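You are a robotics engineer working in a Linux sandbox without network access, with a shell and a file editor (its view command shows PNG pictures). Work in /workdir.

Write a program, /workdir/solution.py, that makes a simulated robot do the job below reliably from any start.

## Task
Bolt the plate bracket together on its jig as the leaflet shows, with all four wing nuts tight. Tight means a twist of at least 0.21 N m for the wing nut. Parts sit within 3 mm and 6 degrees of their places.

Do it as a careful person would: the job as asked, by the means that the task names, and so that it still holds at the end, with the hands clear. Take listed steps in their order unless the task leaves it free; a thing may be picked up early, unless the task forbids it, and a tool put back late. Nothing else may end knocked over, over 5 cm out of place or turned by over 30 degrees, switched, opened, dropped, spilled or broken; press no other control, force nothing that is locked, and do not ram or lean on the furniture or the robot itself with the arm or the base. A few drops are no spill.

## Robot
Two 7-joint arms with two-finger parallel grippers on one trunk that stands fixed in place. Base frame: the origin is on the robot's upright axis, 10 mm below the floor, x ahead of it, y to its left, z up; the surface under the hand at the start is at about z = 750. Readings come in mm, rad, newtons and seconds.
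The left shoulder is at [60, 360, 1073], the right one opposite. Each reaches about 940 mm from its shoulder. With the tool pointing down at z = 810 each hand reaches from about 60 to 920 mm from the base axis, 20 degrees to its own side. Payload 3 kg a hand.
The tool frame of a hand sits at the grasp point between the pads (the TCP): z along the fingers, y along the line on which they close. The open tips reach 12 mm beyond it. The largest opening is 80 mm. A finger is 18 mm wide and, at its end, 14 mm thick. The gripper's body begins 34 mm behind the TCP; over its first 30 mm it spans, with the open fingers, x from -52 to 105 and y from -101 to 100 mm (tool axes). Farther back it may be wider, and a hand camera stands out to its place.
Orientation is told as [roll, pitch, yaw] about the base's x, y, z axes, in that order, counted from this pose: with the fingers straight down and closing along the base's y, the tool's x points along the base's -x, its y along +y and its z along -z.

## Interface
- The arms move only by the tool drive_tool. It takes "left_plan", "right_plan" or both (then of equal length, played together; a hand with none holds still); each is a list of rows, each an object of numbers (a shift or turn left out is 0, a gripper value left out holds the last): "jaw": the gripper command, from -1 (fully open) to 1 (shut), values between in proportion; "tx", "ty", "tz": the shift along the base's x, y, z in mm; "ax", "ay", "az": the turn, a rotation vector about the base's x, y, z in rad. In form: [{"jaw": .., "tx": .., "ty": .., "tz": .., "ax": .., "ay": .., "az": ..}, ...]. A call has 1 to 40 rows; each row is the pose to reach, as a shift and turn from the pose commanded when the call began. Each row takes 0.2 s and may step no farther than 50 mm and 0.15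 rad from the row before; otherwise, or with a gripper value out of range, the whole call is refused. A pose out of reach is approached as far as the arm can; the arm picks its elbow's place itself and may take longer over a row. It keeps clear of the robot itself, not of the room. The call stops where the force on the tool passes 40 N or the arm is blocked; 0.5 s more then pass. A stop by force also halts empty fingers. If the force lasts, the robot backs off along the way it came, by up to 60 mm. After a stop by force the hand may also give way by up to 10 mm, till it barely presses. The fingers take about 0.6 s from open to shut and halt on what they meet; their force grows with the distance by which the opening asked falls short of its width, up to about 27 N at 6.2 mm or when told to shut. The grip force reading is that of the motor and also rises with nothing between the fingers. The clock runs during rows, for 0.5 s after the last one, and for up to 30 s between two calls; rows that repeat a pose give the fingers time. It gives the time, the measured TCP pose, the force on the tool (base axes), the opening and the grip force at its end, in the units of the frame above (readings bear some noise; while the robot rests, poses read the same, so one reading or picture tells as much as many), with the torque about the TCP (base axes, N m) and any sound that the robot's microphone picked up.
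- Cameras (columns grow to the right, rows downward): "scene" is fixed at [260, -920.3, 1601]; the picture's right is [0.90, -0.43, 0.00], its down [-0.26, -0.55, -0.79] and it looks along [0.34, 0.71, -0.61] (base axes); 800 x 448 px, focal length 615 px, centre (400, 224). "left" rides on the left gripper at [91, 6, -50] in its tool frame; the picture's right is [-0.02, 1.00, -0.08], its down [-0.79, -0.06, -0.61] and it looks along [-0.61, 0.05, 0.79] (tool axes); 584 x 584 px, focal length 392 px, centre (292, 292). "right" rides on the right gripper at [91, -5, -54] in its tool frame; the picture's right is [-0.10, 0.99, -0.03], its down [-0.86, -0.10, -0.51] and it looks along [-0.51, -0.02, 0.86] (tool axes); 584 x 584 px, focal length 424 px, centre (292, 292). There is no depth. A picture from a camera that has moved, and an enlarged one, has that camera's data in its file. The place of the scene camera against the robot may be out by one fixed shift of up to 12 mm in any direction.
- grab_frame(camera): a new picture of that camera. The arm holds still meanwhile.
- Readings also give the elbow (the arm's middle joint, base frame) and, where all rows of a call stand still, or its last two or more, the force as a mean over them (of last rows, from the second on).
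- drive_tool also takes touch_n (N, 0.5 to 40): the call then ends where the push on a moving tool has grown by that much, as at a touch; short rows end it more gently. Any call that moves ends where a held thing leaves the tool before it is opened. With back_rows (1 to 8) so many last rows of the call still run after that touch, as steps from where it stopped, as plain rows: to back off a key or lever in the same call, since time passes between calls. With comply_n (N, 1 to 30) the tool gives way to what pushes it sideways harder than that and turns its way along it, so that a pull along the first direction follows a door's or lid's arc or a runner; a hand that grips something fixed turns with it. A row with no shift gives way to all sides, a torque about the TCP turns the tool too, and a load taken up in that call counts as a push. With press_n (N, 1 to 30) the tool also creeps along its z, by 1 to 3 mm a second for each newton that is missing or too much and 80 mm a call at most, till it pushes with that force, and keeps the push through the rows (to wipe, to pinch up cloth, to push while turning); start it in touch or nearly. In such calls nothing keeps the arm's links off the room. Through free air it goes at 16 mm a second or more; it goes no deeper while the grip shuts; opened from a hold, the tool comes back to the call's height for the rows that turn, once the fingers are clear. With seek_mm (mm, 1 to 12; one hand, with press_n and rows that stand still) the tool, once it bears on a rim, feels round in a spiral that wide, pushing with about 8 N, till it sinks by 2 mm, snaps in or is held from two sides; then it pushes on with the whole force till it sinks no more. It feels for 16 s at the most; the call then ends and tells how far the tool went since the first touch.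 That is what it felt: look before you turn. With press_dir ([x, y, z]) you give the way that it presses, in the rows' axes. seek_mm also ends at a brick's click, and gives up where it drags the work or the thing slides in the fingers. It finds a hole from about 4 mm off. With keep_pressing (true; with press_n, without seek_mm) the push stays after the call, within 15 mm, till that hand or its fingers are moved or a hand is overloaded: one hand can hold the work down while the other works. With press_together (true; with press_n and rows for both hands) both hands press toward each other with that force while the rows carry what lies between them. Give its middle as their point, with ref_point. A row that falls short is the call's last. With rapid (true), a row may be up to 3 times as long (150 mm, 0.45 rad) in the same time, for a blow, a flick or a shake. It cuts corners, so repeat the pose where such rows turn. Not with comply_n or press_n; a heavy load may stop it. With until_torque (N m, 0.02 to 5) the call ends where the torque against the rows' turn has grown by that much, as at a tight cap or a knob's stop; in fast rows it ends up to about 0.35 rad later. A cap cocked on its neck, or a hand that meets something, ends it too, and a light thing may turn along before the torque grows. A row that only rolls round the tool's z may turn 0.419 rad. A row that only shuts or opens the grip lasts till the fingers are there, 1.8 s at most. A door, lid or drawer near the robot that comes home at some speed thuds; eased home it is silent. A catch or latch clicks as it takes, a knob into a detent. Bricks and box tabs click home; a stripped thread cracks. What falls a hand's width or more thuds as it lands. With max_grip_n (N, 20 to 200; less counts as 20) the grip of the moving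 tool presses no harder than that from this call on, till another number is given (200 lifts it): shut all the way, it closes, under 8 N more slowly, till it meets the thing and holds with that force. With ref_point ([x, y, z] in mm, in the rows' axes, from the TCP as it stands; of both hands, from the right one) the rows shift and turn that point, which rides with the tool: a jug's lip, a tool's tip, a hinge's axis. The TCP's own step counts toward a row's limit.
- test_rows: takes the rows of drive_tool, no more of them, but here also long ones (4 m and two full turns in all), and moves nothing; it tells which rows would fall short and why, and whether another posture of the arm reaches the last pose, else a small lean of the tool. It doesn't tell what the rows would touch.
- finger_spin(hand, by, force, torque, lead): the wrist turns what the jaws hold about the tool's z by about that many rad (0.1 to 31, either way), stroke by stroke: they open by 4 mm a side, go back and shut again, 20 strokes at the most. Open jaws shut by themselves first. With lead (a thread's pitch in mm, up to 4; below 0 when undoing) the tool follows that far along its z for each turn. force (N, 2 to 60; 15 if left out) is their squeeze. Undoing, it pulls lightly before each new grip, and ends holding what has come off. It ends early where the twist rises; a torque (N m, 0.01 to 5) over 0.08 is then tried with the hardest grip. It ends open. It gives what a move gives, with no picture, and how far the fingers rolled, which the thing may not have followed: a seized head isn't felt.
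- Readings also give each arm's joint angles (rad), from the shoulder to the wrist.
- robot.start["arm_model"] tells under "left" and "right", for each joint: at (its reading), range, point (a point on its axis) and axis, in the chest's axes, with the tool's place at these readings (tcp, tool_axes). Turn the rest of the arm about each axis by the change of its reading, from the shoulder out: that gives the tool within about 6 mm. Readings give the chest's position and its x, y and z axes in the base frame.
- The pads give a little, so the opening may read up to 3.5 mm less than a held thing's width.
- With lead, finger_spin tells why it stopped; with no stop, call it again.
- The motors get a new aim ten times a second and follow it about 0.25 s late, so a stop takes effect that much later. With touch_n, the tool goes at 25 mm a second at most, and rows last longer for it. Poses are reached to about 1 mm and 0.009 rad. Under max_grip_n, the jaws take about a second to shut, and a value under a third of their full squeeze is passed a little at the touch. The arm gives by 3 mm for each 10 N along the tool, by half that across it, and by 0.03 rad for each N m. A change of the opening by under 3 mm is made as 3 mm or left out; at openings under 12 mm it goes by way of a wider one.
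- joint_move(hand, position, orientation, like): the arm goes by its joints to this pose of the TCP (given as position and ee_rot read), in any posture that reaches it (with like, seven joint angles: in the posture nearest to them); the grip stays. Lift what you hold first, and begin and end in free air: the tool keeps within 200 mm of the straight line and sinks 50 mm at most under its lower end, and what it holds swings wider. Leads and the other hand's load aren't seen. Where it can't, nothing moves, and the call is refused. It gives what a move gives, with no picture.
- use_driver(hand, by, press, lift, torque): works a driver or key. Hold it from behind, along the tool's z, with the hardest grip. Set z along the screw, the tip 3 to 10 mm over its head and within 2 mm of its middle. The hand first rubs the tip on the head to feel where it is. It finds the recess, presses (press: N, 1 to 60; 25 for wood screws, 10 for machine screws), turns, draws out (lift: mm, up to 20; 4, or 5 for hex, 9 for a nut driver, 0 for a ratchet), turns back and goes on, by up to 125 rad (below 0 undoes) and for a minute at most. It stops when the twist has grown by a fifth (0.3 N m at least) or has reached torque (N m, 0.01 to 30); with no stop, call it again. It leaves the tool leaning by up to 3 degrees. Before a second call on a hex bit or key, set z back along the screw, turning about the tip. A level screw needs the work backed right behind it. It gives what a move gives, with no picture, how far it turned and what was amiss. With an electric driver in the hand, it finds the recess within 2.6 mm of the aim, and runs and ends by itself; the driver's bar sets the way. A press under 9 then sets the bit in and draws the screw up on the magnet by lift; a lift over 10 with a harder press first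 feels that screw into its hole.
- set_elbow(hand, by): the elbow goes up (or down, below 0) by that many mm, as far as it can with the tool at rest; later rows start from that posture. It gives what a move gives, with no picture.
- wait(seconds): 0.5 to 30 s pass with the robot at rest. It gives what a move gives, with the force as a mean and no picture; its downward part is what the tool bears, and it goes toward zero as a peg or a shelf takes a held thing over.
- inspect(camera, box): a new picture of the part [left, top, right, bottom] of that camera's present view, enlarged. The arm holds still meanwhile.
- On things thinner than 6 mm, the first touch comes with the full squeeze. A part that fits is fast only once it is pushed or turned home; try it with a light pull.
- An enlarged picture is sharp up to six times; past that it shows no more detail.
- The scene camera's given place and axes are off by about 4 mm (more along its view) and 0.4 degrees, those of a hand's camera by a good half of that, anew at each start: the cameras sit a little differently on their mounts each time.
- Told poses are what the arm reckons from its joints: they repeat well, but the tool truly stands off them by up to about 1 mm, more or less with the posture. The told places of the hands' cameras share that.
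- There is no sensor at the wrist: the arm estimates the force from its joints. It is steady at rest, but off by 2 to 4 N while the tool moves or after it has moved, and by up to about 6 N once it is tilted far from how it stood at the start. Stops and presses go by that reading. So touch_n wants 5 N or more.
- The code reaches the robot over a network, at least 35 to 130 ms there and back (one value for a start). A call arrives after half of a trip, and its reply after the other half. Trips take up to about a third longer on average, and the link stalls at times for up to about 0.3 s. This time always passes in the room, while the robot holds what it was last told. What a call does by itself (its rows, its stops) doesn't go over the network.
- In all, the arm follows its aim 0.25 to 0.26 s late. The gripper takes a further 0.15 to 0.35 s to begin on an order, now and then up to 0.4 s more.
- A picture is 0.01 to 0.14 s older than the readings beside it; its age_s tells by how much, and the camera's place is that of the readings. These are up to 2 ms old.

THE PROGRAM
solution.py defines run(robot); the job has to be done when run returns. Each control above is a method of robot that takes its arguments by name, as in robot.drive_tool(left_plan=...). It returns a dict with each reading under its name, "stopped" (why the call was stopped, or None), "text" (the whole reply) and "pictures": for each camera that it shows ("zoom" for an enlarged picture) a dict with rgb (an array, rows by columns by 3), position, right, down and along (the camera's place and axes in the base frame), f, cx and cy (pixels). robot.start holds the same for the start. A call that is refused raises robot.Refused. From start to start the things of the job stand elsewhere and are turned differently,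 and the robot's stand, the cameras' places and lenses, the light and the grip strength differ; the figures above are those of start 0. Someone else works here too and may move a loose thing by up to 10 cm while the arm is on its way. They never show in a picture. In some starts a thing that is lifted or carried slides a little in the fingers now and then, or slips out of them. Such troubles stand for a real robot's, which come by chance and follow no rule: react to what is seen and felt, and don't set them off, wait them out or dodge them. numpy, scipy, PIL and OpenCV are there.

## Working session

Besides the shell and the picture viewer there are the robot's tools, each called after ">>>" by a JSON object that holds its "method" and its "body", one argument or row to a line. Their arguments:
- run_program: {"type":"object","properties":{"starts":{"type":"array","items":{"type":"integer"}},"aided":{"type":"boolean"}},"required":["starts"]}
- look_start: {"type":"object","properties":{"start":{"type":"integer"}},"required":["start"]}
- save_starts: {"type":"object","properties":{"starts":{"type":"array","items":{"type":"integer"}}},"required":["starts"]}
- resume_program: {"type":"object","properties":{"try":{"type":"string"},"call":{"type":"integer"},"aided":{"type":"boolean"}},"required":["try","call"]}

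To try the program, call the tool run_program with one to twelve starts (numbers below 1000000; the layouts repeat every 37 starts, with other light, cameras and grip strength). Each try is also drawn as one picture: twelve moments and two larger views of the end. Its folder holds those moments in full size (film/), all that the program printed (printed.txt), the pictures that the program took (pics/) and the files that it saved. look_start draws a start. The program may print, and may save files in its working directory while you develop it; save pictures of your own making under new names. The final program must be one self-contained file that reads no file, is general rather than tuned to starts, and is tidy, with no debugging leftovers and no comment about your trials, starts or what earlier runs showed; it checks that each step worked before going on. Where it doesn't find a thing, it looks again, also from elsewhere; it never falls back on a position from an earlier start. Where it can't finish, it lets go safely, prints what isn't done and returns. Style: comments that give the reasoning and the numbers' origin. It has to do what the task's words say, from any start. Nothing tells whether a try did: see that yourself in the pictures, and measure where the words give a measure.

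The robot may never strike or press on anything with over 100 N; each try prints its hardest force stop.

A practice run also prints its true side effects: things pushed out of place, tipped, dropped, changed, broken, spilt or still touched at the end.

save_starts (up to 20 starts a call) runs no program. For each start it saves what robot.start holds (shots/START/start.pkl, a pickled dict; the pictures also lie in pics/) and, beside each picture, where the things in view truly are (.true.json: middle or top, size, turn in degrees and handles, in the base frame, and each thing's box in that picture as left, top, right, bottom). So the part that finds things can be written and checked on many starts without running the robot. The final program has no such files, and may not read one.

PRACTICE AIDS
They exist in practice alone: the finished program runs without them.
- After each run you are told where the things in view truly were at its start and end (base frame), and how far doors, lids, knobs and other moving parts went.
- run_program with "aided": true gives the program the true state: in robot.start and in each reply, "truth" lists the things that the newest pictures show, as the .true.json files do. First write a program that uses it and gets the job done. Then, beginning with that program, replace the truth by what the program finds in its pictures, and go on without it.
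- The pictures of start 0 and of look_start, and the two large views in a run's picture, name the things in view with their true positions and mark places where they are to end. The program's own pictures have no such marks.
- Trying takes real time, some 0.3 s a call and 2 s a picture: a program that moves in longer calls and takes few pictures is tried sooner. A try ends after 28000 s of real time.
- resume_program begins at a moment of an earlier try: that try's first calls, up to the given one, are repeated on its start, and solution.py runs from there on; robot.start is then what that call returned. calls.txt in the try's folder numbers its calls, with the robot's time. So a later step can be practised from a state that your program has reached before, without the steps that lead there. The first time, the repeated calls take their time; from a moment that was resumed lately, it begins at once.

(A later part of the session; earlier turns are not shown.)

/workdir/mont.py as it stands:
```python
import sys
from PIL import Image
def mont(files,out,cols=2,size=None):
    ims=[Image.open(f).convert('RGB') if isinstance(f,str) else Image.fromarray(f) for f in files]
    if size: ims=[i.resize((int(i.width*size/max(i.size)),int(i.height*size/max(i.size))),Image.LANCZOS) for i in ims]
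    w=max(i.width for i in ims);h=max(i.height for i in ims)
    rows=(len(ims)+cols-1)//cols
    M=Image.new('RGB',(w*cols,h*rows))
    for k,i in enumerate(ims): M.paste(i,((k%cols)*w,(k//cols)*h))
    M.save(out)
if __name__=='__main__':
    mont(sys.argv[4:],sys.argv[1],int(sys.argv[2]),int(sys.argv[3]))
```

```bash
cd /workdir && cat runs/028_start78/printed.txt; tail -3 runs/028_start78/trace.txt; ls -la runs/028_start78 | head -8;  ls -la runs/028_start78/*.txt runs/028_start78/pics | tail -12; W=190 ./lg 028 88 750 1090 "lower ->"
```

```text
60 121.5 r at [-149.  -365.4  270.5] r152 step [-82.4  -8.8  -2.6] err [ 0.4 -0.  -0.5] [-0.1  0.1 -0. ] F [-0.4  0.   0. ] 0.02 w 69.9 q [-0.2  0.5  0.8  1.7 -0.4  1.1 -2.4] 
63 129.3 r at [   1.3 -387.   251.2] r0 step [151.   -3.2 -19.2] err [-0.4 -0.  -0.3] [-0.1  0.  -0.1] F [-2.3 -0.3  0. ] 0.17 w 69.9 q [ 0.2  0.7  0.2  1.3 -0.2  0.9  0.1] 
65 131.9 r at [-141.1 -242.6  252.5] r-32 step [-158.2  125.6    1.6] err [ 0.5 -0.4 -0.1] [0.2 0.1 0. ] F [-1.6  1.2 -0.2] -0.01 w 69.9 q [ 0.4  0.4  0.2  1.7 -0.2  0.7  0.7] 
total 3728
drwxr-xr-x  4 agent agent    4096 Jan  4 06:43 .
drwxr-xr-x 56 agent agent    4096 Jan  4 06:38 ..
-rw-r--r--  1 agent agent    1367 Jan  1  1970 calls.txt
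-rw-r--r--  1 agent agent   82321 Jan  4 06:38 d0003.jpg
-rw-r--r--  1 agent agent   53875 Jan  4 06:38 d0005.jpg
-rw-r--r--  1 agent agent   55877 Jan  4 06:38 d0007.jpg
-rw-r--r--  1 agent agent   54254 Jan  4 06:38 d0009.jpg
-rw-r--r-- 1 agent agent    199 Jan  1  1970 078_zoom.json
-rw-r--r-- 1 agent agent 398098 Jan  1  1970 078_zoom.png
-rw-r--r-- 1 agent agent    196 Jan  1  1970 081_zoom.json
-rw-r--r-- 1 agent agent 412900 Jan  1  1970 081_zoom.png
-rw-r--r-- 1 agent agent    194 Jan  1  1970 083_zoom.json
-rw-r--r-- 1 agent agent 419071 Jan  1  1970 083_zoom.png
-rw-r--r-- 1 agent agent    196 Jan  1  1970 084_zoom.json
-rw-r--r-- 1 agent agent 409040 Jan  1  1970 084_zoom.png
-rw-r--r-- 1 agent agent    195 Jan  1  1970 085_zoom.json
-rw-r--r-- 1 agent agent 401883 Jan  1  1970 085_zoom.png
-rw-r--r-- 1 agent agent    194 Jan  1  1970 086_zoom.json
-rw-r--r-- 1 agent agent 416169 Jan  1  1970 086_zoom.png
750 identify -> [-179.8 -239.9 11.01] wing nut [-185.4 -239.9 0.23] t1.7 y109.9 [0.87]
750 choose wing nut [-30. 50.2]
750 move -> fit wing nut at [-185.4 -239.9 0.19] t1.7 y109.9 cost 0.0 grip 0.0 L [-185.1 -240.1 16.99] lean0 roll69
754 measure -> left [-185.3 -240.4 -0.07] t0.3 y109.4 [0.79]
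754 move -> fit wing nut at [-185.3 -240.4 0.04] t0.3 y109.4 cost 0.0 grip 0.0 L [-185.3 -240.3 16.84] lean0 roll68
760 pick -> w 31.2 hold [0.3 -0.0 16.68]
762 check_hold -> [0.4 0.1 0.23] [-0.3 -0.5 -0.06] [0.86]
763 line_up -> part at [-0.1 -29.8 58.79] t0.1 y137.2 [0.86, 0.78]
767 fit -> ['[-0.0 -29.4 78.78] t0.5 y137.4', '[-0.3 -30.0 17.57] t0.0 y-0.2'] [0.86, 0.78]
767 choose wing nut [-30. 50.2]
773 measure -> right [-0.1 -29.4 55.63] t0.2 y-103.7 [0.76]
773 note_fitted -> wing nut 17 real 2084
773 choose wing nut [30. 50.2]
773 move -> stand up wing nut at [66.9 -358.0 6.59] t89.7 y-53.2 cost 3.3 grip 0.6 R [54.2 -367.5 16.2 ] lean0 roll30
773 move -> none
777 measure -> right [68.6 -359.1 6.69] t90.1 y-52.5 [0.82]
777 move -> shift wing nut at [68.6 -359.1 6.51] t90.1 y-52.5 cost 4.3 grip 0.0 R [58.0 -358.8 16.2 ] lean0 roll120
783 !! Trying again: the fingers didn't take the wing nut as planned.
788 measure -> right [65.1 -369.6 6.1 ] t90.1 y-90.8 [0.85]
788 choose wing nut [30. 50.2]
788 move -> shift wing nut at [65.1 -369.6 6.5 ] t90.1 y-90.8 cost 4.3 grip 0.0 R [57. -362.8 16.2 ] lean0 roll82
788 move -> none
792 measure -> right [65.0 -369.5 6.38] t90.1 y-90.7 [0.91]
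792 move -> shift wing nut at [65.0 -369.5 6.51] t90.1 y-90.7 cost 4.3 grip 0.0 R [56.9 -362.7 16.2 ] lean0 roll82
798 !! Trying again: the fingers didn't take the wing nut as planned.
803 measure -> right [58.2 -372.5 6.51] t90.5 y-119.5 [0.88]
803 choose wing nut [30. 50.2]
803 move -> shift wing nut at [58.2 -372.5 6.56] t90.5 y-119.5 cost 4.3 grip 0.0 R [54.3 -362.6 16.2 ] lean0 roll53
803 move -> none
807 measure -> right [58.1 -372.5 6.52] t90.0 y-120.0 [0.92]
807 move -> shift wing nut at [58.1 -372.5 6.49] t90.0 y-120.0 cost 4.3 grip 0.0 R [54.3 -362.6 16.2 ] lean0 roll53
813 !! Trying again: the fingers didn't take the wing nut as planned.
818 measure -> right [49.9 -372.3 6.36] t90.3 y-154.3 [0.85]
818 choose wing nut [30. 50.2]
818 move -> shift wing nut at [49.9 -372.3 6.54] t90.3 y-154.3 cost 4.3 grip 0.0 R [52.3 -362.0 16.2 ] lean0 roll18
818 move -> none
822 measure -> right [49.9 -372.3 6.43] t90.3 y-154.2 [0.89]
822 move -> shift wing nut at [49.9 -372.3 6.54] t90.3 y-154.2 cost 4.3 grip 0.0 R [52.4 -362.0 16.2 ] lean0 roll18
828 !! Trying again: the fingers didn't take the wing nut as planned.
833 measure -> right [43.0 -368.0 6.9 ] t90.5 y171.0 [0.77]
833 choose wing nut [30. 50.2]
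833 move -> shift wing nut at [43.0 -368.0 6.63] t90.5 y171.0 cost 4.4 grip 0.0 R [50.9 -361.0 16.2 ] lean0 roll-17
833 move -> none
837 measure -> right [42.9 -368.0 6.42] t90.7 y169.6 [0.86]
837 move -> shift wing nut at [42.9 -368.0 6.59] t90.7 y169.6 cost 4.4 grip 0.0 R [51.0 -361.1 16.2 ] lean0 roll-18
843 !! Trying again: the fingers didn't take the wing nut as planned.
848 measure -> right [42.8 -362.8 6.66] t90.0 y147.0 [0.82]
848 choose wing nut [30. 50.2]
848 move -> shift wing nut at [42.8 -362.8 6.66] t90.0 y147.0 cost 4.8 grip 0.0 R [52.8 -359.6 16.2 ] lean0 roll140
848 move -> none
852 measure -> right [42.6 -363.0 6.74] t89.6 y146.4 [0.81]
852 move -> shift wing nut at [42.6 -363.0 6.74] t89.6 y146.4 cost 4.8 grip 0.0 R [52.7 -359.9 16.2 ] lean0 roll139
858 pick -> w 9.6 hold [-5.2 8.2 10.74]
861 . {'touch_n': 8.0} F [-0.3, -1.4, 2.0] T [0.27, 0.11, 0.13] w 9.6 at [-124.6 -115.8 19.4 ] ['stops so far: 1, the hardest at 40 N', 'stopped in row 10 (right hand): the force on the tool
864 identify -> [-120.2 -118.7 8.74] wing nut [-115.0 -121.5 6.83] t90.0 y-71.6 [0.92]
864 choose wing nut [30. 50.2]
864 move -> stand up wing nut at [-115.0 -121.5 6.5 ] t90.0 y-71.6 cost 2.9 grip 0.2 R [-130.0 -126.5 11.22] lean0 roll-18
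868 measure -> right [-115.0 -121.8 6.34] t88.3 y-72.4 [0.72]
868 move -> stand up wing nut at [-115.0 -121.8 6.49] t88.3 y-72.4 cost 2.5 grip 0.1 R [-130.0 -126.7 11.22] lean0 roll-19
874 pick -> w 30.0 hold [-15.6 0.1 5.88]
876 . {} F [1.4, -2.8, -1.8] T [0.19, 0.02, 0.44] w 0.0 at [-181.1 -0.1 101.43] ['stops so far: 1, the hardest at 40 N']
876 !! Trying again: the right arm was stopped on its way: INJECTED.
877 survey 
877 survey -> ['wing nut']
877 survey 
880 identify -> [-180.9 1.3 8.34] wing nut [-179.1 1.8 0.39] t0.9 y17.0 [0.78]
880 survey -> []
880 choose wing nut [30. 50.2]
880 move -> none
880 move -> fit wing nut at [-179.1 1.8 0.11] t0.9 y17.0 cost 0.1 grip 0.0 L [-179.2 1.7 16.9 ] lean0 roll-42
885 measure -> left [-180.3 1.7 0.35] t0.4 y17.2 [0.85]
885 move -> fit wing nut at [-180.3 1.7 0.05] t0.4 y17.2 cost 0.1 grip 0.0 L [-180.3 1.8 16.85] lean0 roll-42
891 pick -> w 31.2 hold [0.3 -0.0 16.58]
893 check_hold -> [0.3 0.1 -0.08] [-0.6 0.0 0.34] [0.87]
894 line_up -> part at [2.3 32.6 59.23] t0.2 y141.5 [0.87, 0.57]
898 fit -> ['[-0.7 29.8 79.22] t0.2 y141.5', '[2.4 32.3 17.83] t0.0 y-0.3'] [0.87, 0.57]
898 choose wing nut [30. 50.2]
902 measure -> left [2.9 31.9 55.12] t0.6 y-99.7 [0.79]
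902 move -> fit wing nut at [2.9 31.9 55.12] t0.6 y-99.7 cost 0.0 grip 0.0 L [3.0 31.9 71.92] lean0 roll11
908 pick -> w 31.2 hold [-0.2 0.0 17.41]
910 check_hold -> [0.3 0.2 0.29] [0.2 -1.1 -0.52] [0.88]
912 line_up -> part at [3.1 25.8 69.92] t1.4 y-38.2 [0.88, 0.0]
913 . {} F [-1.8, 0.9, 3.3] T [-0.15, -0.17, -0.02] w 31.2 at [4.1 25.4 88.53] ['stops so far: 2, the hardest at 42 N', 'stopped in row 3 (left hand): the force on the tool passed its limit 
916 fit -> ['[0.0 29.3 79.23] t1.4 y-37.4', '[1.2 32.3 17.76] t0.0 y-0.3'] [0.88, 0.0]
916 choose wing nut [30. 50.2]
920 measure -> left None [0.28]
920 !! Trying again: no wing nut is where one was seen.
921 check_stack 
926 measure -> right None [0.11]
930 measure -> right None [0.11]
930 survey 
930 survey -> ['wing nut']
930 survey 
933 identify -> [-84.3 -76.0 8.37] wing nut [-85.6 -76.3 1.74] t13.8 y174.2 [0.51]
934 identify -> [-54.8 -29.7 8.42] wing nut [-25.3 -30.2 50.64] t19.0 y29.6 [0.86]
935 identify -> [-65.1 -98.4 8.37] None [0.3]
936 identify -> [44.4 -110.3 18.21] None [0.34]
937 identify -> [-76.8 -59.7 8.38] wing nut [-85.6 -76.2 1.58] t14.4 y-6.0 [0.53]
938 identify -> [-73.1 -164.1 8.32] None [0.34]
939 identify -> [-57.8 -74.3 8.39] None [0.28]
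940 identify -> [3.9 6.3 56.71] wing nut [9.6 17.4 51.05] t21.4 y90.8 [0.77]
944 measure -> right None [0.19]
948 measure -> right [-26.1 -29.9 46.77] t21.0 y29.7 [0.73]
952 measure -> right [11.4 15.4 57.15] t19.7 y91.8 [0.86]
955 identify -> [69.2 -217.7 8.41] None [0.38]
956 identify -> [71.2 -163.8 8.44] None [0.37]
957 identify -> [-92.2 -34.8 8.3 ] None [0.3]
958 identify -> [115.6 -200.3 -0.9 ] None [0.13]
959 identify -> [114.0 -188.1 -0.91] None [0.15]
962 identify -> [31.9 110.2 18.2 ] None [0.34]
963 identify -> [-91.5 46.1 8.42] None [0.38]
964 identify -> [20.1 92.8 56.96] None [0.35]
965 identify -> [41.9 65.8 18.44] None [0.19]
966 identify -> [48.3 95.2 8.06] None [0.23]
969 identify -> [69.7 55.5 8.06] None [0.29]
970 identify -> [142.3 120.1 -0.66] None [0.31]
971 identify -> [32.8 38.2 18.2 ] None [0.18]
974 identify -> [-30.2 -113.4 18.11] None [0.23]
975 identify -> [-73.6 -224.8 8.31] None [0.24]
976 identify -> [-72.7 -280.9 8.28] None [0.3]
979 identify -> [-88.4 -62.9 8.43] None [0.65]
980 identify -> [-223.5 -126.8 8.28] wing nut [-218.0 -119.0 6.74] t89.6 y-114.2 [0.77]
980 survey -> []
980 choose wing nut [-90. 50.2]
980 move -> shift wing nut at [-26.1 -29.9 46.77] t21.0 y29.7 cost 4.6 grip 0.5 L [-27.5 -30.2 59.71] lean0 roll54
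980 move -> fit wing nut at [11.4 15.4 57.15] t19.7 y91.8 cost 0.0 grip 0.0 L [7.4 14.7 73.27] lean0 roll24
985 measure -> left [11.0 14.7 56.45] t19.9 y91.7 [0.82]
985 move -> fit wing nut at [11.0 14.7 56.45] t19.9 y91.7 cost 0.0 grip 0.0 L [7.1 14.1 72.54] lean0 roll24
991 pick -> w 31.2 hold [-4.0 0.3 15.27]
993 check_hold -> [-1.0 0.0 -0.34] [-1.7 -23.8 0.26] [0.75]
993 !! Trying again: the wing nut has slid in the fingers.
995 . {} F [-2.7, 0.0, -0.2] T [-0.01, -0.32, 0.01] w 0.0 at [-52.7 -104.2 96.24] ['stops so far: 2, the hardest at 42 N', 'stopped in row 13 (left hand): the held thing left the tool
995 !! Trying again: the left arm was stopped on its way: stopped in row 13 (left hand): the held thing left the tool
996 check_stack 
996 survey 
996 survey -> ['wing nut']
996 survey 
999 identify -> [-53.8 -192.1 8.28] None [0.55]
1000 identify -> [-35.7 -194.8 8.29] None [0.52]
1001 identify -> [-58.1 -141.9 8.33] None [0.41]
1002 identify -> [28.0 -176.1 8.35] None [0.5]
1003 identify -> [-59.5 -162.9 8.31] None [0.41]
1004 identify -> [11.6 -179.6 8.34] None [0.49]
1005 identify -> [-90.4 45.6 8.45] None [0.38]
1006 identify -> [49.6 -92.4 8.44] None [0.39]
1010 identify -> [-34.3 -148.2 8.34] None [0.37]
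1011 identify -> [31.3 -136.4 8.36] wing nut [31.6 -135.5 13.93] t142.1 y163.8 [0.6]
1012 identify -> [-75.2 -283.0 8.33] None [0.26]
1013 identify -> [-75.2 -225.4 8.33] None [0.22]
1014 identify -> [-77.0 -165.6 8.32] None [0.26]
1015 identify -> [-38.9 -114.5 18.25] None [0.43]
1016 identify -> [65.4 -168.7 13.29] None [0.35]
1017 identify -> [16.3 -152.3 8.36] None [0.41]
1018 identify -> [90.9 -121.8 8.37] wing nut [93.9 -123.3 16.28] t140.8 y126.6 [0.58]
1022 measure -> right None [0.12]
1026 measure -> right None [0.3]
1029 identify -> [-107.8 49.1 8.36] None [0.45]
1032 identify -> [78.3 -131.8 8.46] wing nut [79.1 -136.6 18.42] t165.7 y-62.1 [0.74]
1033 identify -> [111.8 -71.9 -0.79] None [0.37]
1034 identify -> [111.6 -154.3 -0.92] None [0.35]
1035 identify -> [77.7 -163.5 8.46] None [0.47]
1036 identify -> [149.1 -78.3 -0.76] None [0.21]
1037 identify -> [157.8 -140.3 -0.71] None [0.22]
1038 identify -> [123.2 -99.5 -0.55] None [0.2]
1039 identify -> [97.8 -144.6 8.47] wing nut [79.7 -136.3 17.93] t174.1 y112.5 [0.68]
1040 identify -> [143.7 -117.2 -0.63] None [0.19]
1041 identify -> [129.8 -136.9 -0.8 ] None [0.2]
1045 measure -> right [80.8 -142. 40.73] t147.6 y-63.3 [0.61]
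1045 survey -> []
1045 choose wing nut [-90. 50.2]
1045 move -> shift wing nut at [-26.1 -29.9 46.77] t21.0 y29.7 cost 4.6 grip 0.5 L [-27.5 -30.2 59.71] lean0 roll54
1050 measure -> left None [0.03]
1050 !! Trying again: no wing nut is where one was seen.
1051 check_stack 
1051 survey 
1051 survey -> ['wing nut']
1051 survey 
1054 identify -> [14.7 -159.9 8.41] None [0.4]
1055 identify -> [-61.9 -142.3 8.35] None [0.37]
1056 identify -> [-58.6 -171.6 8.33] None [0.56]
1057 identify -> [55.4 -92.5 8.48] wing nut [49.8 -100.9 18.93] t104.7 y-115.0 [0.56]
1058 identify -> [-36.7 -113.8 18.06] None [0.28]
1059 identify -> [-36.0 -153.2 8.37] None [0.24]
1063 measure -> left None [0.4]
1066 identify -> [-89.6 46.2 8.42] None [0.34]
1067 identify -> [34.6 110.5 18.12] None [0.37]
1070 identify -> [111.4 -161.7 -0.81] None [0.43]
1071 identify -> [77.7 -163.7 8.44] wing nut [72.8 -143.5 2.75] t25.5 y120.3 [0.57]
1072 identify -> [112.1 -80.2 -0.94] None [0.4]
1073 identify -> [142.4 -97.0 -0.98] None [0.21]
1074 identify -> [139.9 -125.5 -0.95] None [0.17]
1075 identify -> [154.2 -145.4 -0.89] None [0.2]
1076 identify -> [-12.3 -146.1 8.38] None [0.35]
1077 identify -> [85.7 -121.9 8.48] None [0.4]
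1081 measure -> left [79.5 -138.3 33.83] t32.2 y116.6 [0.87]
1081 survey -> []
1081 choose wing nut [-90. 50.2]
1081 move -> none
1081 move -> stand up wing nut at [-218.0 -119.0 6.5 ] t89.6 y-114.2 cost 2.8 grip 0.4 L [-232.5 -112.5 13.88] lean0 roll20
1081 move -> none
1081 move -> shift wing nut at [79.5 -138.3 33.83] t32.2 y116.6 cost 6.3 grip 0.8 R [81.6 -145.8 48.69] lean18 roll2
1085 measure -> left [-222.8 -120.8 -1.91] t89.8 y-112.9 [0.86]
1085 !! Trying again: no wing nut is where one was seen.
1085 !! Not finished: too many tries have failed. Parts still to fit: {'wing nut': 4}. Wing nuts tight: 0 of 4.
1088 !! fitted 15 real 3202
```

```bash
cd /workdir && ./tr 028 88 852 916; grep -n "^ 861" runs/028_start88/log.txt | cut -c1-500
```

```text
853 1715.1 r at [52.8 -359.7 90.9] r139 err [-0.1 -0.3 -0. ] [-0.1 0.1 -0.2] F [0. 0.6 1. ] 0.05 w 24.4 
855 1716.6 r at [52.5 -359.3 30.8] r139 err [0.2 -0.7 -0.6] [-0.1 0.1 -0.2] F [0. -0.1 0.5] 0.14 w 24.4 
856 1718.0 r at [52.3 -360.1 17.4] r139 err [0.5 0.1 -1.2] [-0. 0.2 -0.2] F [-0.5 -0.6 3.5] 0.1 w 24.0 
857 1719.5 r at [51. -359.9 17.5] r139 err [1.7 -0.3 -1.3] [-0.1 -0.1 -0.4] F [-5.4 -1.4 4.7] 0.24 w 14.4 
858 1721.5 r at [52. -360.1 96.4] r139 err [0.7 0. -0.3] [-0.1 0.1 -0.2] F [0.5 -0.3 0.4] 0.15 w 9.6 
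859 1727.9 r at [-124.6 -116.6 96.4] r-71 err [0.2 -0.6 -0.3] [0.2 0.1 0.1] F [0.1 -0.3 -0.9] 0.12 w 9.6 
860 1729.1 r at [-124.3 -116.5 62.8] r-71 err [-0.1 -0.7 -0.1] [0.2 0.1 0. ] F [0.2 0.3 0.5] 0.16 w 9.6 
861 1731.7 r at [-124.6 -115.9 19.4] r-71 err [0.2 -1.3 -1.7] [0.2 0.1 0. ] F [-0.3 -1.4 2. ] 0.13 w 9.6 STOP
862 1733.1 r at [-124.7 -115.9 19.4] r-71 err [0.1 0. 0. ] [0. 0. 0.] F [-0.2 -1.3 1.8] 0.13 w 24.8 
863 1735.0 r at [-124.5 -116.2 91.3] r-71 err [-0.1 0.3 -0.4] [0. 0. 0.] F [0.4 -0.9 -1.4] 0.11 w 24.8 
865 1742.0 r at [-126.8 -121.8 120.2] r-60 err [-0.1 0.1 -0.1] [0.1 -0.1 -0. ] F [-0.3 -0.8 0.7] 0.1 w 70.0 
867 1746.1 r at [-123.9 -129.3 120. ] r30 err [-0.2 0.1 -0.2] [0.2 0.1 -0.1] F [-0.6 -0.1 -0.2] 0.14 w 70.0 
869 1751.8 r at [-130.3 -127.1 90.8] r-19 err [0.2 0.3 0.1] [0.2 -0.3 0.1] F [-0.3 -0.1 1.4] 0.02 w 39.2 
871 1753.3 r at [-130.3 -126.6 25.4] r-19 err [0.2 -0.1 -0.2] [0.2 -0.3 0.1] F [-0.5 -0.1 1. ] 0.24 w 39.2 
872 1754.7 r at [-129.7 -127. 12.4] r-19 err [-0.3 0.3 -1.2] [0. -0.1 0.2] F [1.4 -0.1 3.4] 0.19 w 39.2 
873 1756.0 r at [-129.9 -126.9 12.4] r-19 err [-0.2 0.2 -1.2] [0. -0.1 0.2] F [-0.6 0. 4. ] 0.16 w 30.0 
874 1758.0 r at [-130.5 -127.3 91. ] r-19 err [0.4 0.5 0.3] [0. -0.2 0.2] F [0.7 0.8 -0.5] 0.13 w 30.0 
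876 1765.8 r at [-181.2 -0.2 101.4] r118 err [0.3 0.3 0.3] [0.1 0.3 -0.3] F [1.4 -2.8 -1.8] 0.44 w 0.0 STOP
877 1766.7 r at [-181.2 -0.2 102.4] r118 err [0. 0. -0.3] [0. 0. 0.] F [1.5 -2.4 -2. ] 0.51 w 0.0 
878 1772.3 r at [-219.1 -101.1 270. ] r-0 err [-0.1 -0.6 0. ] [-0.3 -0.1 0.1] F [-0.6 -0.1 -0.9] 0.22 w 69.6 
881 1778.1 r at [-146.6 -608. 259.9] r-0 err [0.4 0.3 -0.2] [-0.3 0.3 0.3] F [-0.6 0.2 -0.5] 0.13 w 69.6 
882 1782.5 l at [-134.7 26.2 120.8] r55 err [0. 0.2 0.3] [-0.1 0.1 0.1] F [-2.1 1.9 -0.7] -0.1 w 70.4 
884 1787.4 l at [-180.1 1.8 121.9] r-60 err [-0.4 -0.3 -0.3] [0.3 0.1 0. ] F [-0.9 1.2 -1.2] -0.09 w 70.4 
886 1790.0 l at [-180.8 1.8 90.6] r-42 err [0.4 -0. 0.3] [0.2 -0.1 0.2] F [-0.2 -0.1 1.3] 0.01 w 40.4 
888 1791.5 l at [-180.2 1.9 30.8] r-42 err [-0.2 -0. 0. ] [0.2 -0.1 0.2] F [-0.7 1.3 -0.7] -0.15 w 40.4 
889 1792.8 l at [-180. 1.5 16.6] r-42 err [-0.3 0.4 0.2] [0.2 -0.1 0.2] F [-0.7 0.8 -0.5] -0.13 w 40.4 
890 1794.2 l at [-180. 1.6 16.6] r-42 err [-0.3 0.3 0.2] [0.2 -0.1 0.2] F [-0.7 0.8 -0.5] -0.15 w 31.2 
891 1796.1 l at [-180.5 2.2 95.8] r-42 err [0. -0.4 -0.3] [0.2 -0.1 0.2] F [0.1 1.4 -0.6] -0.03 w 31.2 
892 1800.9 l at [-0.2 30.3 95.7] r73 err [0.4 -0.1 -0.1] [0.2 0.5 0.4] F [-2.2 1.2 -0.8] -0.14 w 31.2 
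894 1802.5 l at [2.9 33.1 75.7] r72 err [0.1 -0.2 -0.1] [-0.2 0. 0.4] F [-1.5 1.6 -0.4] -0.01 w 31.2 
895 1804.0 l at [3.1 32.6 72.2] r72 err [-0.1 0.3 -0.6] [-0.2 0.1 0.4] F [-0.3 0.1 0.6] -0.02 w 31.2 
896 1808.0 l at [3. 32.9 71.7] r-175 err [0. -0. -0.8] [-0.2 0. 0.2] F [-1.4 1. 2.7] -0.05 w 31.2 
897 1809.5 l at [3. 32.9 70.8] r-175 err [0. -0. 0.1] [-0.2 0. 0.2] F [-1.1 0.8 0.8] 0.0 w 40.0 
898 1811.1 l at [3.1 33. 91.3] r-175 err [-0.1 -0.1 -0. ] [-0.2 0. 0.2] F [-1.5 1.5 -1.3] -0.14 w 40.0 
899 1813.5 l at [-1. 29.8 175.8] r-150 err [0.2 0.2 0.1] [-0.2 -0. 0. ] F [-1.6 1.7 0.6] -0.18 w 70.4 
901 1817.6 l at [3.4 31.5 176.9] r-60 err [-0. 0.3 -0.3] [0.1 -0.1 -0.1] F [-2. -0.5 -0.9] -0.04 w 70.4 
903 1821.6 l at [3. 32.2 91.1] r11 err [0.1 -0.3 -0.1] [0.3 0. 0.3] F [-1.4 0.3 1.1] -0.04 w 40.0 
905 1822.7 l at [3.1 32.2 86.4] r11 err [-0. -0.3 -0.5] [0.3 0. 0.4] F [-1.8 0.8 1.3] 0.05 w 40.0 
906 1824.0 l at [2.8 32.2 72.4] r11 err [0.3 -0.3 -0.5] [0.3 0. 0.4] F [-2.2 1. 0.5] -0.14 w 40.0 
907 1825.6 l at [2.8 32.3 72.5] r11 err [0.3 -0.4 -0.6] [0.3 0. 0.4] F [-2.2 1.2 0.6] -0.11 w 31.2 
908 1827.1 l at [3.1 31.5 96.6] r11 err [-0. 0.4 -0.1] [0.3 0. 0.4] F [-1.5 -0.8 -4.1] -0.12 w 31.2 
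909 1830.1 l at [-0.1 29.1 96.9] r73 err [-0.1 0.6 -0.5] [0.1 0.2 0.3] F [-1.1 0.6 -2.8] -0.03 w 31.2 
911 1831.7 l at [2.1 27.2 91.1] r72 err [-2. 3.1 -14.4] [0.4 0.7 -0. ] F [-3.6 0. 23.5] -0.03 w 31.2 
912 1832.8 l at [2.9 25.9 87.6] r72 err [-4.6 7.5 -25.2] [0.6 1.3 0.2] F [-3.2 -5.2 38.8] -0.04 w 31.2 
913 1833.9 l at [4.2 25.5 88.5] r72 err [-5.8 8.1 -30.1] [0.6 1.4 0.3] F [-1.8 0.9 3.3] -0.02 w 31.2 STOP
914 1838.0 l at [3.4 26.1 85.9] r-176 err [0.7 -0.7 1.9] [0.2 -0.1 0. ] F [-1.6 0.5 -2. ] -0.14 w 30.8 
915 1839.5 l at [3.4 26.2 85.8] r-176 err [0.7 -0.8 2. ] [0.2 -0.1 0. ] F [-1.3 0.5 -0.9] -0.18 w 40.0 
916 1840.7 l at [3.7 26.1 90. ] r-176 err [0.4 -0.7 1.4] [0.2 -0.1 0. ] F [-1. 0.5 -1.6] -0.11 w 40.0 
594: 861 1731.7    . drive_tool {'touch_n': 8.0} F [-0.3, -1.4, 2.0] T [0.27, 0.11, 0.13] w 9.6 at [-124.64 -115.89   19.4 ] ['stops so far: 1, the hardest at 40 N', 'stopped in row 10 (right hand): the force on the tool changed by as much as was asked; the commanded pose now ']
595: 861 1731.7  lower -> 1.68 R [-124.33 -117.15   17.72] lean0 roll-71 (0.0s)
```

```bash
cd /workdir && grep -h "stops so far: 1" runs/028_start82/log.txt | head -2 | cut -c1-400;  grep -h "stops so far: 1" runs/028_start91/log.txt | head -2 | cut -c1-400; grep -h "stops so far: 1" runs/028_start88/log.txt | head -2 | cut -c1-400; python3 mont.py tmp/a.png 4 440 runs/028_start88/d0{794,809,824,854,893,900,902,910}.jpg
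```

```text
 802 1790.6      . drive_tool {'touch_n': 8.0} F [-0.2, 0.5, 2.2] T [0.01, -0.49, -0.03] w 23.9 at [-223.02 -198.22   12.39] ['stops so far: 1, the hardest at 40 N', 'stopped in row 4 (right hand): the force on the tool passed its limit at 40 N (the readings are from after the']
 841 1888.2    . joint_move {'hand': 'left', 'position': [440.0, 575.84, 1007.6710189213384], 'orientation': [0.0, -2.220446049250313e-16, 0.5167566257527281], 'like': [0.42726, 0.02217, 0.07767, 2.26299, -0.00227, 0.85643, 0.50667]} F [0.3, 0.5, -1.0] T [0.08, -0.2, 0.25] w 70.4 at [-269.4   493.01  260.33] ['stops so far: 1, the hardest at 40 N']
 208  442.1      . drive_tool {'touch_n': 8.0} F [-0.7, -0.1, 0.8] T [-0.03, -0.19, 0.16] w 14.2 at [ -42.05 -196.42   14.82] ['stops so far: 1, the hardest at 40 N', 'stopped in row 4 (left hand): the force on the tool passed its limit at 40 N (the readings are from after the ']
 213  450.3  . drive_tool {} F [-0.5, 0.1, 0.2] T [0.03, -0.13, 0.15] w 0.0 at [ -75.53 -202.76  101.89] ['stops so far: 1, the hardest at 40 N']
 740 1494.0      . drive_tool {'touch_n': 8.0} F [-2.2, 2.6, 0.6] T [-0.21, -0.33, -0.29] w 39.2 at [-147.04  157.61   12.61] ['stops so far: 1, the hardest at 40 N', 'stopped in row 4 (left hand): the force on the tool passed its limit at 40 N (the readings are from after the ']
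 769 1556.4    . joint_move {'hand': 'left', 'position': [440.1, 576.1600000000001, 1011.1872165085416], 'orientation': [1.6653345369377348e-16, -2.220446049250313e-16, 0.5169952992306268], 'like': [0.52185, -0.0185, 0.08552, 2.28778, 0.00209, 0.87266, 0.60528]} F [0.3, 1.1, -0.6] T [-0.16, -0.09, -0.06] w 40.4 at [-284.75  536.52  260.22] ['stops so far: 1, the hardest at 40 N']
```

View /workdir/tmp/a.png

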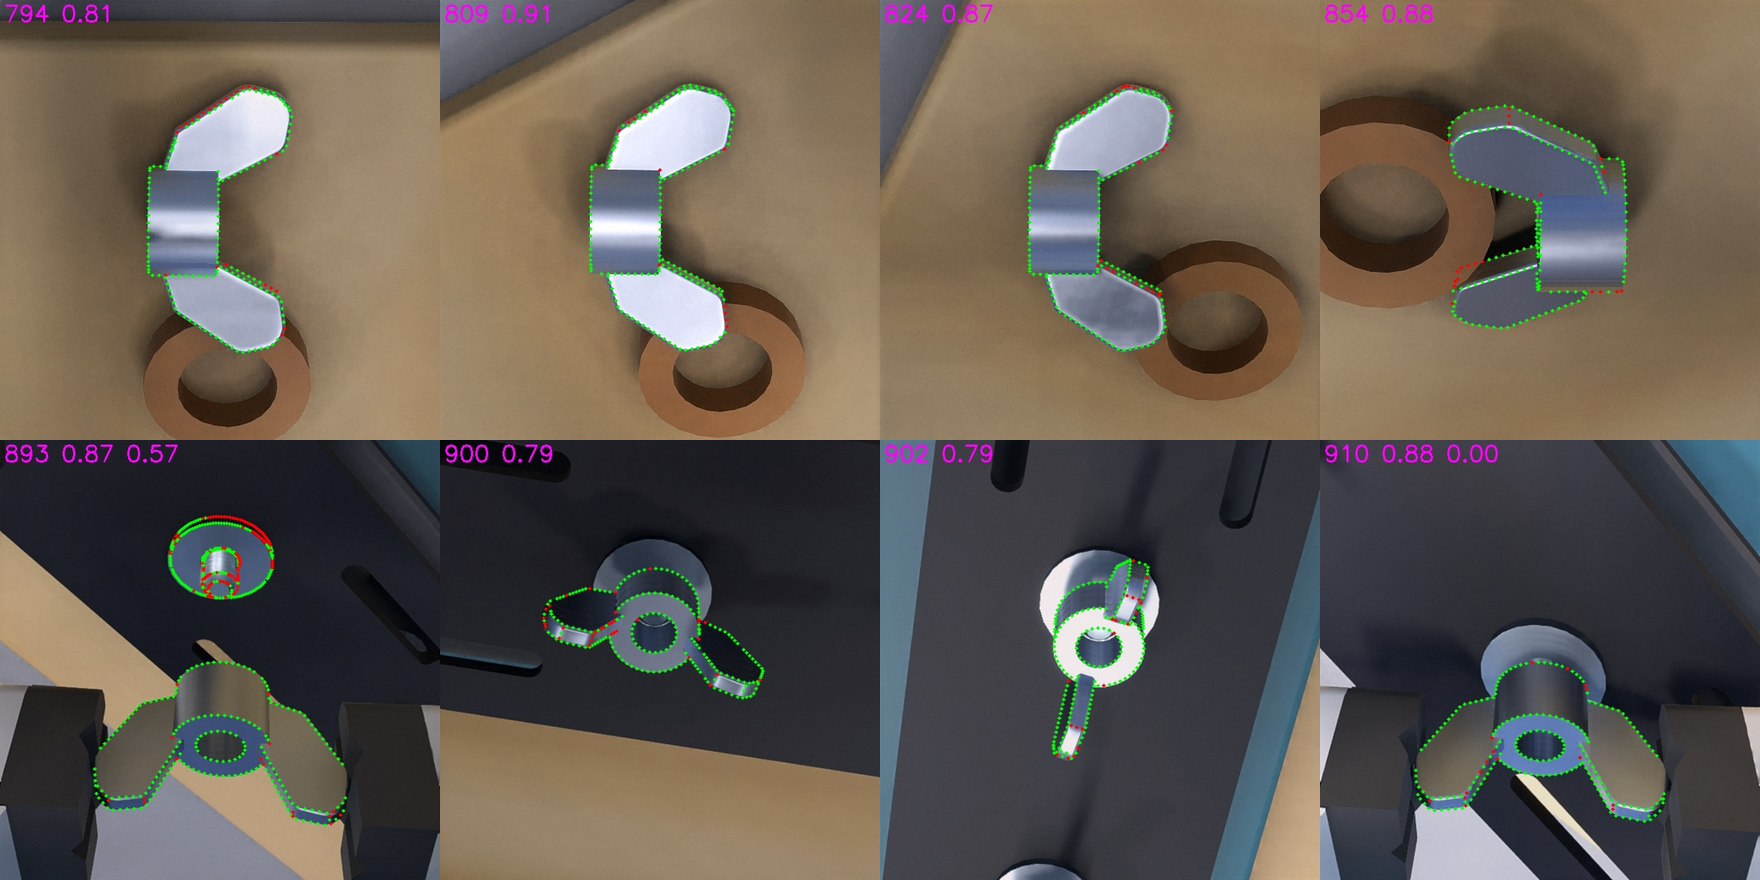

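```bash
cd /workdir && ./tr 028 82 798 806; grep "^ 802" runs/028_start82/log.txt | cut -c1-400; echo; ./tr 028 91 204 212; echo; ./tr 028 88 736 744; ./tr 028 88 760 773
```

```text
799 1787.6 r at [-223.2 -198.8 90.7] r11 err [-0.4 0.4 0.2] [-0.1 0.1 -0.1] F [-0.3 0.5 1.5] -0.04 w 24.1 
801 1789.2 r at [-223.6 -198.6 25.2] r11 err [-0. 0.1 0. ] [-0.1 0.1 -0.1] F [-0.2 1.1 1.3] 0.18 w 24.1 
802 1790.6 r at [-223. -198.2 12.4] r11 err [-0.6 -0.2 -1.2] [-0.1 0.1 -0.1] F [-0.2 0.5 2.2] -0.03 w 23.9 STOP
803 1791.7 r at [-223.4 -198.1 12.4] r10 err [-0.2 -0.4 -1.2] [-0. 0.2 -0.1] F [0.4 -0.3 4. ] -0.02 w 24.1 
804 1793.3 r at [-228. -198.9 12.6] r10 err [4.4 -0.1 -1.4] [0. -0.4 0.1] F [-9. 0.1 6.9] -0.19 w 10.6 
805 1796.2 r at [-231.7 -199.4 12.8] r10 err [8.2 -0. -1.6] [0.1 -0.6 0.2] F [-0.5 0.7 1.3] 0.1 w 23.8 
806 1798.3 r at [-224.3 -198.7 91.2] r10 err [0.7 0.1 -0.3] [0.2 -0. 0.3] F [-1.2 1.3 -0.2] 0.06 w 23.8 
 802 1790.6      . drive_tool {'touch_n': 8.0} F [-0.2, 0.5, 2.2] T [0.01, -0.49, -0.03] w 23.9 at [-223.02 -198.22   12.39] ['stops so far: 1, the hardest at 40 N', 'stopped in row 4 (right hand): the force on the tool passed its limit at 40 N (the readings are from after the']

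205 439.0 l at [-41.2 -196.5 93.4] r14 err [-1.1 -0.4 0.2] [-0.2 0.3 0.1] F [-1.4 0.3 0.8] 0.01 w 14.2 
207 440.7 l at [-41.7 -196.5 27.7] r14 err [-0.6 -0.4 0.1] [0.4 0.1 0.1] F [-1.7 0.8 0.4] 0.2 w 14.2 
208 442.1 l at [-42.1 -196.4 14.8] r14 err [-0.2 -0.4 -1. ] [0.3 0.1 0.1] F [-0.7 -0.1 0.8] 0.16 w 14.2 STOP
209 443.1 l at [-42. -196.4 14.8] r14 err [-0.3 -0.4 -1. ] [0.3 0.1 0.1] F [-0.5 0. 3.1] 0.16 w 14.2 
210 444.8 l at [-41.3 -195.1 15.1] r14 err [-0.8 -1.8 -1.3] [0.2 0.1 0.1] F [-0.6 1.6 3.7] 0.12 w 3.6 
211 446.8 l at [-41.9 -196.6 94.4] r14 err [-0.4 -0.2 -0.4] [0.3 0.1 0.1] F [-1.6 -1.2 -0.4] 0.15 w 3.6 

737 1490.9 l at [-147. 157.8 91. ] r-16 err [0.2 0.6 -0. ] [0.1 0.3 0.1] F [-1. 1.4 0.5] 0.0 w 39.2 
739 1492.6 l at [-147. 158.3 24.6] r-16 err [0.2 0.1 0.6] [0.1 0.3 0.1] F [-1.7 1.1 -0.4] -0.07 w 39.2 
740 1494.0 l at [-147. 157.6 12.6] r-16 err [0.3 0.8 -1.4] [0.2 0.2 0.2] F [-2.2 2.6 0.6] -0.29 w 39.2 STOP
741 1494.9 l at [-146.9 158. 12.5] r-16 err [0.1 0.4 -1.3] [0.2 0.3 0.1] F [-2.4 1. 3.1] -0.24 w 39.6 
742 1496.9 l at [-146.6 158.7 12.4] r-16 err [-0.3 -0.2 -1.2] [0. 0. 0.1] F [-2.2 3.4 3.5] -0.19 w 30.4 
743 1498.8 l at [-147.2 158.7 91.3] r-16 err [0.3 -0.3 0.1] [0. 0. 0.1] F [-0.8 1.1 -1.1] -0.18 w 30.4 
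744 1505.5 l at [-181.5 -240.2 104.1] r-131 err [-0. 0.2 -0.2] [0.2 0.1 -0.1] F [-0.8 1. -0.6] -0.31 w 30.4 
760 1532.1 l at [-185. -240.2 95.1] r68 err [-0.4 -0.2 0.4] [-0. 0. -0.1] F [-0.4 0. -0.5] -0.07 w 31.2 
761 1534.9 l at [0.6 -29.2 95.7] r73 err [-0.5 -0.6 -0. ] [0. -0.1 -0.1] F [-2.8 0.7 -1.6] -0.13 w 31.2 
763 1536.5 l at [0.4 -29.4 75.7] r73 err [-0.1 -0.2 0.1] [-0. 0.1 -0.1] F [-1.7 0. -1. ] -0.07 w 31.2 
764 1538.1 l at [0.4 -29.6 72.7] r73 err [-0. -0. -0.9] [-0. 0.1 -0.1] F [-2.1 -0.3 1.4] -0.02 w 31.2 
765 1542.0 l at [0.1 -29.7 72.2] r-175 err [0.3 0.1 -1.1] [0. 0.1 -0. ] F [-2.3 0.5 0.9] -0.09 w 31.2 
766 1543.6 l at [0.2 -29.8 71.2] r-175 err [0.2 0.2 -0.1] [0. 0.1 -0. ] F [-1.6 0.4 -1. ] -0.16 w 40.4 
767 1545.1 l at [0.1 -29.9 91.2] r-175 err [0.3 0.3 -0. ] [0. 0.1 -0. ] F [-1.3 0.1 -2.2] -0.09 w 40.4 
768 1553.2 l at [-284.5 536.4 260.1] r0 err [-0.1 -0.4 -0. ] [0. -0.3 -0.1] F [0. 0.6 -0.3] -0.03 w 40.4 
770 1560.5 r at [38.8 -47.1 176.1] r-57 err [1. -0.2 -0.2] [0.1 -0.3 -0.3] F [0.5 -0.6 -0.8] 0.23 w 70.0 
772 1565.4 r at [0.2 -34.8 176.9] r60 err [0.1 -0.2 -0.3] [0. 0.1 0.1] F [0.9 0. -0.8] 0.26 w 70.0 
```

View /workdir/runs/028_start88/film.png

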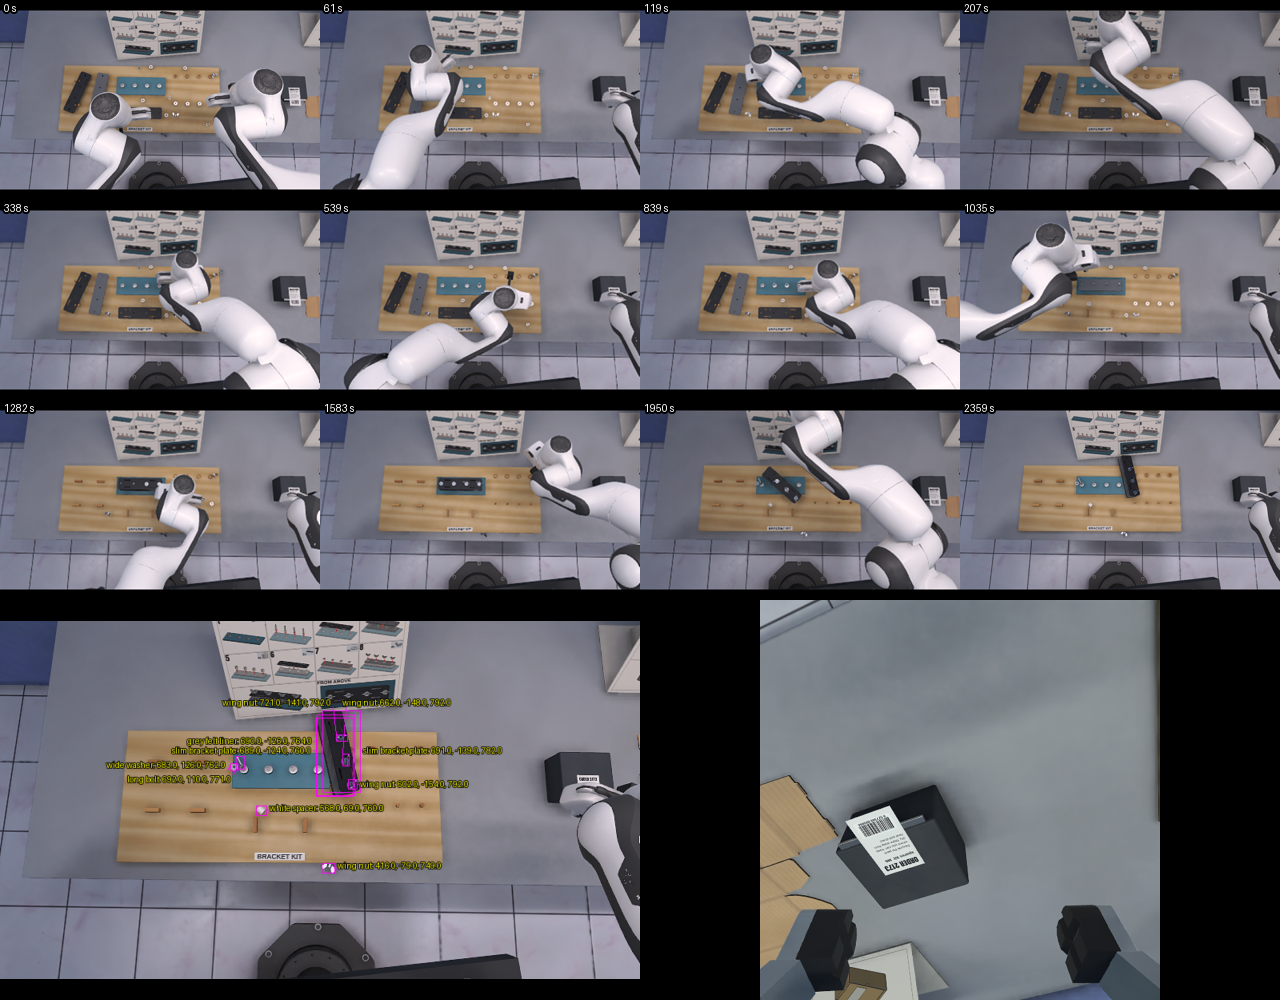

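```bash
cd /workdir && ./tr 028 88 778 851 | awk '{print}' | grep -v "w 70\|w 69"; W=190 ./lg 028 88 560 750 "lower ->\|move ->\|choose\|check_hold" | grep "line_up\|fit ->\|measure\|!!"
```

```text
778 1583.3 r at [57.9 -358.6 91. ] r120 err [0.1 -0.3 -0.1] [-0. 0.3 0.2] F [0.2 0.2 -0.7] 0.27 w 24.0 
780 1584.8 r at [57.8 -358.5 30.6] r120 err [0.2 -0.3 -0.4] [-0. 0.3 0.2] F [-1.1 -0.5 -0.3] 0.27 w 24.0 
781 1586.1 r at [58.2 -359. 17.6] r120 err [-0.1 0.2 -1.4] [0.1 0.4 0.2] F [-2.3 -2. 4.3] 0.35 w 24.0 
782 1587.7 r at [57.9 -358.6 17.6] r120 err [0.1 -0.2 -1.4] [0.1 0.4 0.2] F [-0.3 -0.5 3.3] 0.31 w 9.6 
783 1589.4 r at [57.6 -358.9 17.6] r120 err [0.4 -0. -1.4] [-0.2 -0.1 0.1] F [-2.4 -1.2 3.9] 0.2 w 23.6 
784 1591.4 r at [57.4 -358.3 90.8] r120 err [0.5 -0.6 0.1] [0. 0. 0.] F [-0.1 -1. -1.2] 0.12 w 23.6 
793 1609.0 r at [56.4 -362.1 91.1] r82 err [0.4 -0.8 -0.2] [-0.1 -0. -0.2] F [-0.6 -1.4 0.3] 0.24 w 24.0 
795 1610.5 r at [56.6 -362.9 30.2] r82 err [0.3 0.1 0. ] [-0.1 -0. -0.2] F [-0.7 -1.2 0. ] 0.09 w 24.0 
796 1611.8 r at [56.6 -362.4 16.1] r82 err [0.3 -0.4 0.1] [-0.1 -0. -0.2] F [0.3 0.1 0.9] 0.12 w 24.0 
797 1613.4 r at [56.5 -362.4 16.1] r82 err [0.4 -0.4 0.1] [-0.1 -0. -0.2] F [0.3 0.1 1. ] 0.05 w 10.8 
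798 1614.9 r at [56.5 -362.4 16.1] r82 err [0.4 -0.4 0.1] [-0.1 -0. -0.2] F [0.3 0.1 1. ] 0.05 w 24.0 
799 1616.9 r at [56.2 -362.7 90.9] r82 err [0.7 -0.2 -0. ] [-0.1 -0. -0.2] F [-0.5 -0.9 -0.8] 0.06 w 24.0 
808 1634.6 r at [54. -362.1 91.1] r53 err [0.3 -0.6 -0.2] [-0.1 0.1 0. ] F [-1. -0.3 0.2] 0.16 w 24.0 
810 1636.1 r at [54.2 -362.3 30.5] r53 err [0.1 -0.4 -0.3] [-0.1 0.1 -0.1] F [0.6 -0.4 0.2] 0.1 w 24.0 
811 1637.4 r at [54.2 -362.3 17.6] r53 err [0.1 -0.4 -1.4] [-0.1 0.1 -0.1] F [-1.3 -1.3 2.6] 0.11 w 24.4 
812 1639.0 r at [53.9 -362. 17.7] r53 err [0.4 -0.7 -1.5] [-0. 0. -0.2] F [-1.4 0.2 2.8] 0.31 w 10.4 
813 1640.5 r at [54.4 -362.4 17.7] r53 err [-0.1 -0.3 -1.5] [-0.1 -0.1 -0.2] F [-1.1 -0.6 2.6] 0.18 w 24.4 
814 1642.5 r at [54.1 -362.3 91. ] r53 err [0.2 -0.4 -0.1] [-0. 0. -0.2] F [-0.7 -0.5 -1. ] 0.13 w 24.4 
823 1660.3 r at [51.9 -361.5 90.9] r18 err [0.4 -0.6 -0. ] [0.1 0.1 0. ] F [-0.1 -0.7 0. ] 0.17 w 24.0 
825 1661.8 r at [52.3 -362.1 30.5] r19 err [0.1 0.1 -0.3] [0.1 0. -0.1] F [0.3 -0.9 0. ] 0.03 w 24.0 
826 1663.1 r at [52.4 -362. 17.4] r19 err [0. -0. -1.2] [-0. 0.1 -0.1] F [-0.8 -0.8 3.8] 0.03 w 24.0 
827 1664.7 r at [52.6 -361.7 17.4] r19 err [-0.2 -0.3 -1.2] [-0.1 0.2 -0.1] F [-0.1 0.4 3. ] -0.05 w 10.0 
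828 1666.2 r at [52.9 -362.3 17.4] r19 err [-0.5 0.4 -1.2] [-0.1 0.2 -0.1] F [0.5 -1.3 2.8] 0.15 w 24.0 
829 1668.2 r at [52.3 -362.3 91.3] r19 err [0.1 0.2 -0.4] [-0.1 0.2 -0.1] F [-0.1 -0.3 -0.5] 0.23 w 24.0 
838 1686.3 r at [50.3 -360.9 91.4] r-18 err [0.7 -0.4 -0.5] [0.2 -0.2 -0.1] F [-0.5 0. 0.8] 0.0 w 24.4 
840 1687.7 r at [50.4 -360.8 30.3] r-18 err [0.6 -0.4 -0.1] [0.2 -0.2 -0.1] F [0.1 0. -0.2] 0.13 w 24.4 
841 1689.1 r at [50.4 -361. 17.7] r-18 err [0.7 -0.2 -1.5] [0.1 -0.2 -0.2] F [-0.9 0.4 2.9] 0.12 w 24.4 
842 1690.7 r at [51. -361.2 17.6] r-18 err [0.1 -0. -1.4] [0.1 -0.1 -0.2] F [0.4 -0.2 3. ] 0.16 w 12.0 
843 1692.0 r at [51. -361.9 17.6] r-18 err [0.2 0.7 -1.4] [0.1 -0.1 -0.1] F [-0.5 -1.4 3.1] 0.19 w 24.0 
844 1694.0 r at [50.3 -360.9 91.3] r-18 err [0.7 -0.4 -0.4] [0.1 -0.1 -0.1] F [0. -0.4 -0.5] 0.14 w 24.0 
562 line_up -> part at [-0.3 31.3 58.49] t0.1 y45.3 [0.95, 0.64]
566 fit -> ['[-0.0 31.4 30.86] t0.4 y45.1'] [1.0]
570 measure -> right [96.1 -45.9 0.37] t0.2 y25.9 [0.97]
579 line_up -> part at [-0.3 90.9 59.12] t0.2 y45.0 [0.97, 0.65]
583 fit -> ['[-0.2 90.4 30.72] t0.4 y45.0'] [0.96]
588 measure -> left [-37.5 305.9 14.3 ] t0.1 y69.1 [0.86]
597 line_up -> part at [-0.7 0.5 58.85] t0.2 y-0.1 [0.86]
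601 fit -> ['[-0.8 -0.1 45.67] t0.2 y-0.1'] [0.9]
606 measure -> right [-85.3 -227.6 10.53] t1.2 y23.1 [0.94]
615 line_up -> part at [-0.5 -89.2 58.91] t0.2 y30.3 [0.86, 0.72]
619 fit -> ['[0.1 -88.9 48.96] t0.4 y30.3'] [0.9]
623 measure -> right [-84.7 -285.5 10.39] t1.1 y-1.3 [0.98]
632 line_up -> part at [-0.4 -28.9 58.21] t0.1 y15.0 [0.96, 0.67]
636 fit -> ['[-0.2 -28.9 48.9 ] t0.5 y15.0'] [0.81]
641 measure -> left [-85.1 -169.8 9.57] t1.8 y13.5 [0.98]
650 line_up -> part at [-0.7 30.4 59.11] t0.2 y30.0 [0.98, 0.71]
654 fit -> ['[-0.4 30.4 48.49] t1.1 y29.9'] [0.87]
660 measure -> right [-84.7 -343.5 10.5 ] t1.3 y-4.1 [0.96]
668 !! Trying again: the right arm was stopped on its way: INJECTED.
676 measure -> right [-58.6 -214.3 0.13] t0.4 y-7.4 [0.87]
685 line_up -> part at [-0.7 90.8 60.17] t0.3 y15.1 [0.89, 0.69]
690 fit -> ['[-0.2 90.3 49.47] t0.3 y15.6'] [0.85]
695 measure -> left [-147.3 -170.9 5.91] t90.0 y84.0 [0.85]
712 measure -> left [-185.9 -219.7 -0.59] t0.2 y102.9 [0.83]
721 line_up -> part at [-1.3 -90.5 59.41] t0.4 y133.1 [0.91, 0.73]
725 fit -> ['[-0.1 -90.6 78.61] t0.8 y132.6', '[-0.9 -90.9 17.81] t0.0 y-0.0'] [0.91, 0.73]
730 measure -> right [-0.1 -89.4 55.33] t0.4 y-107.1 [0.78]
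736 measure -> left [-133.1 150.6 6.78] t90.5 y-119.6 [0.85]
```

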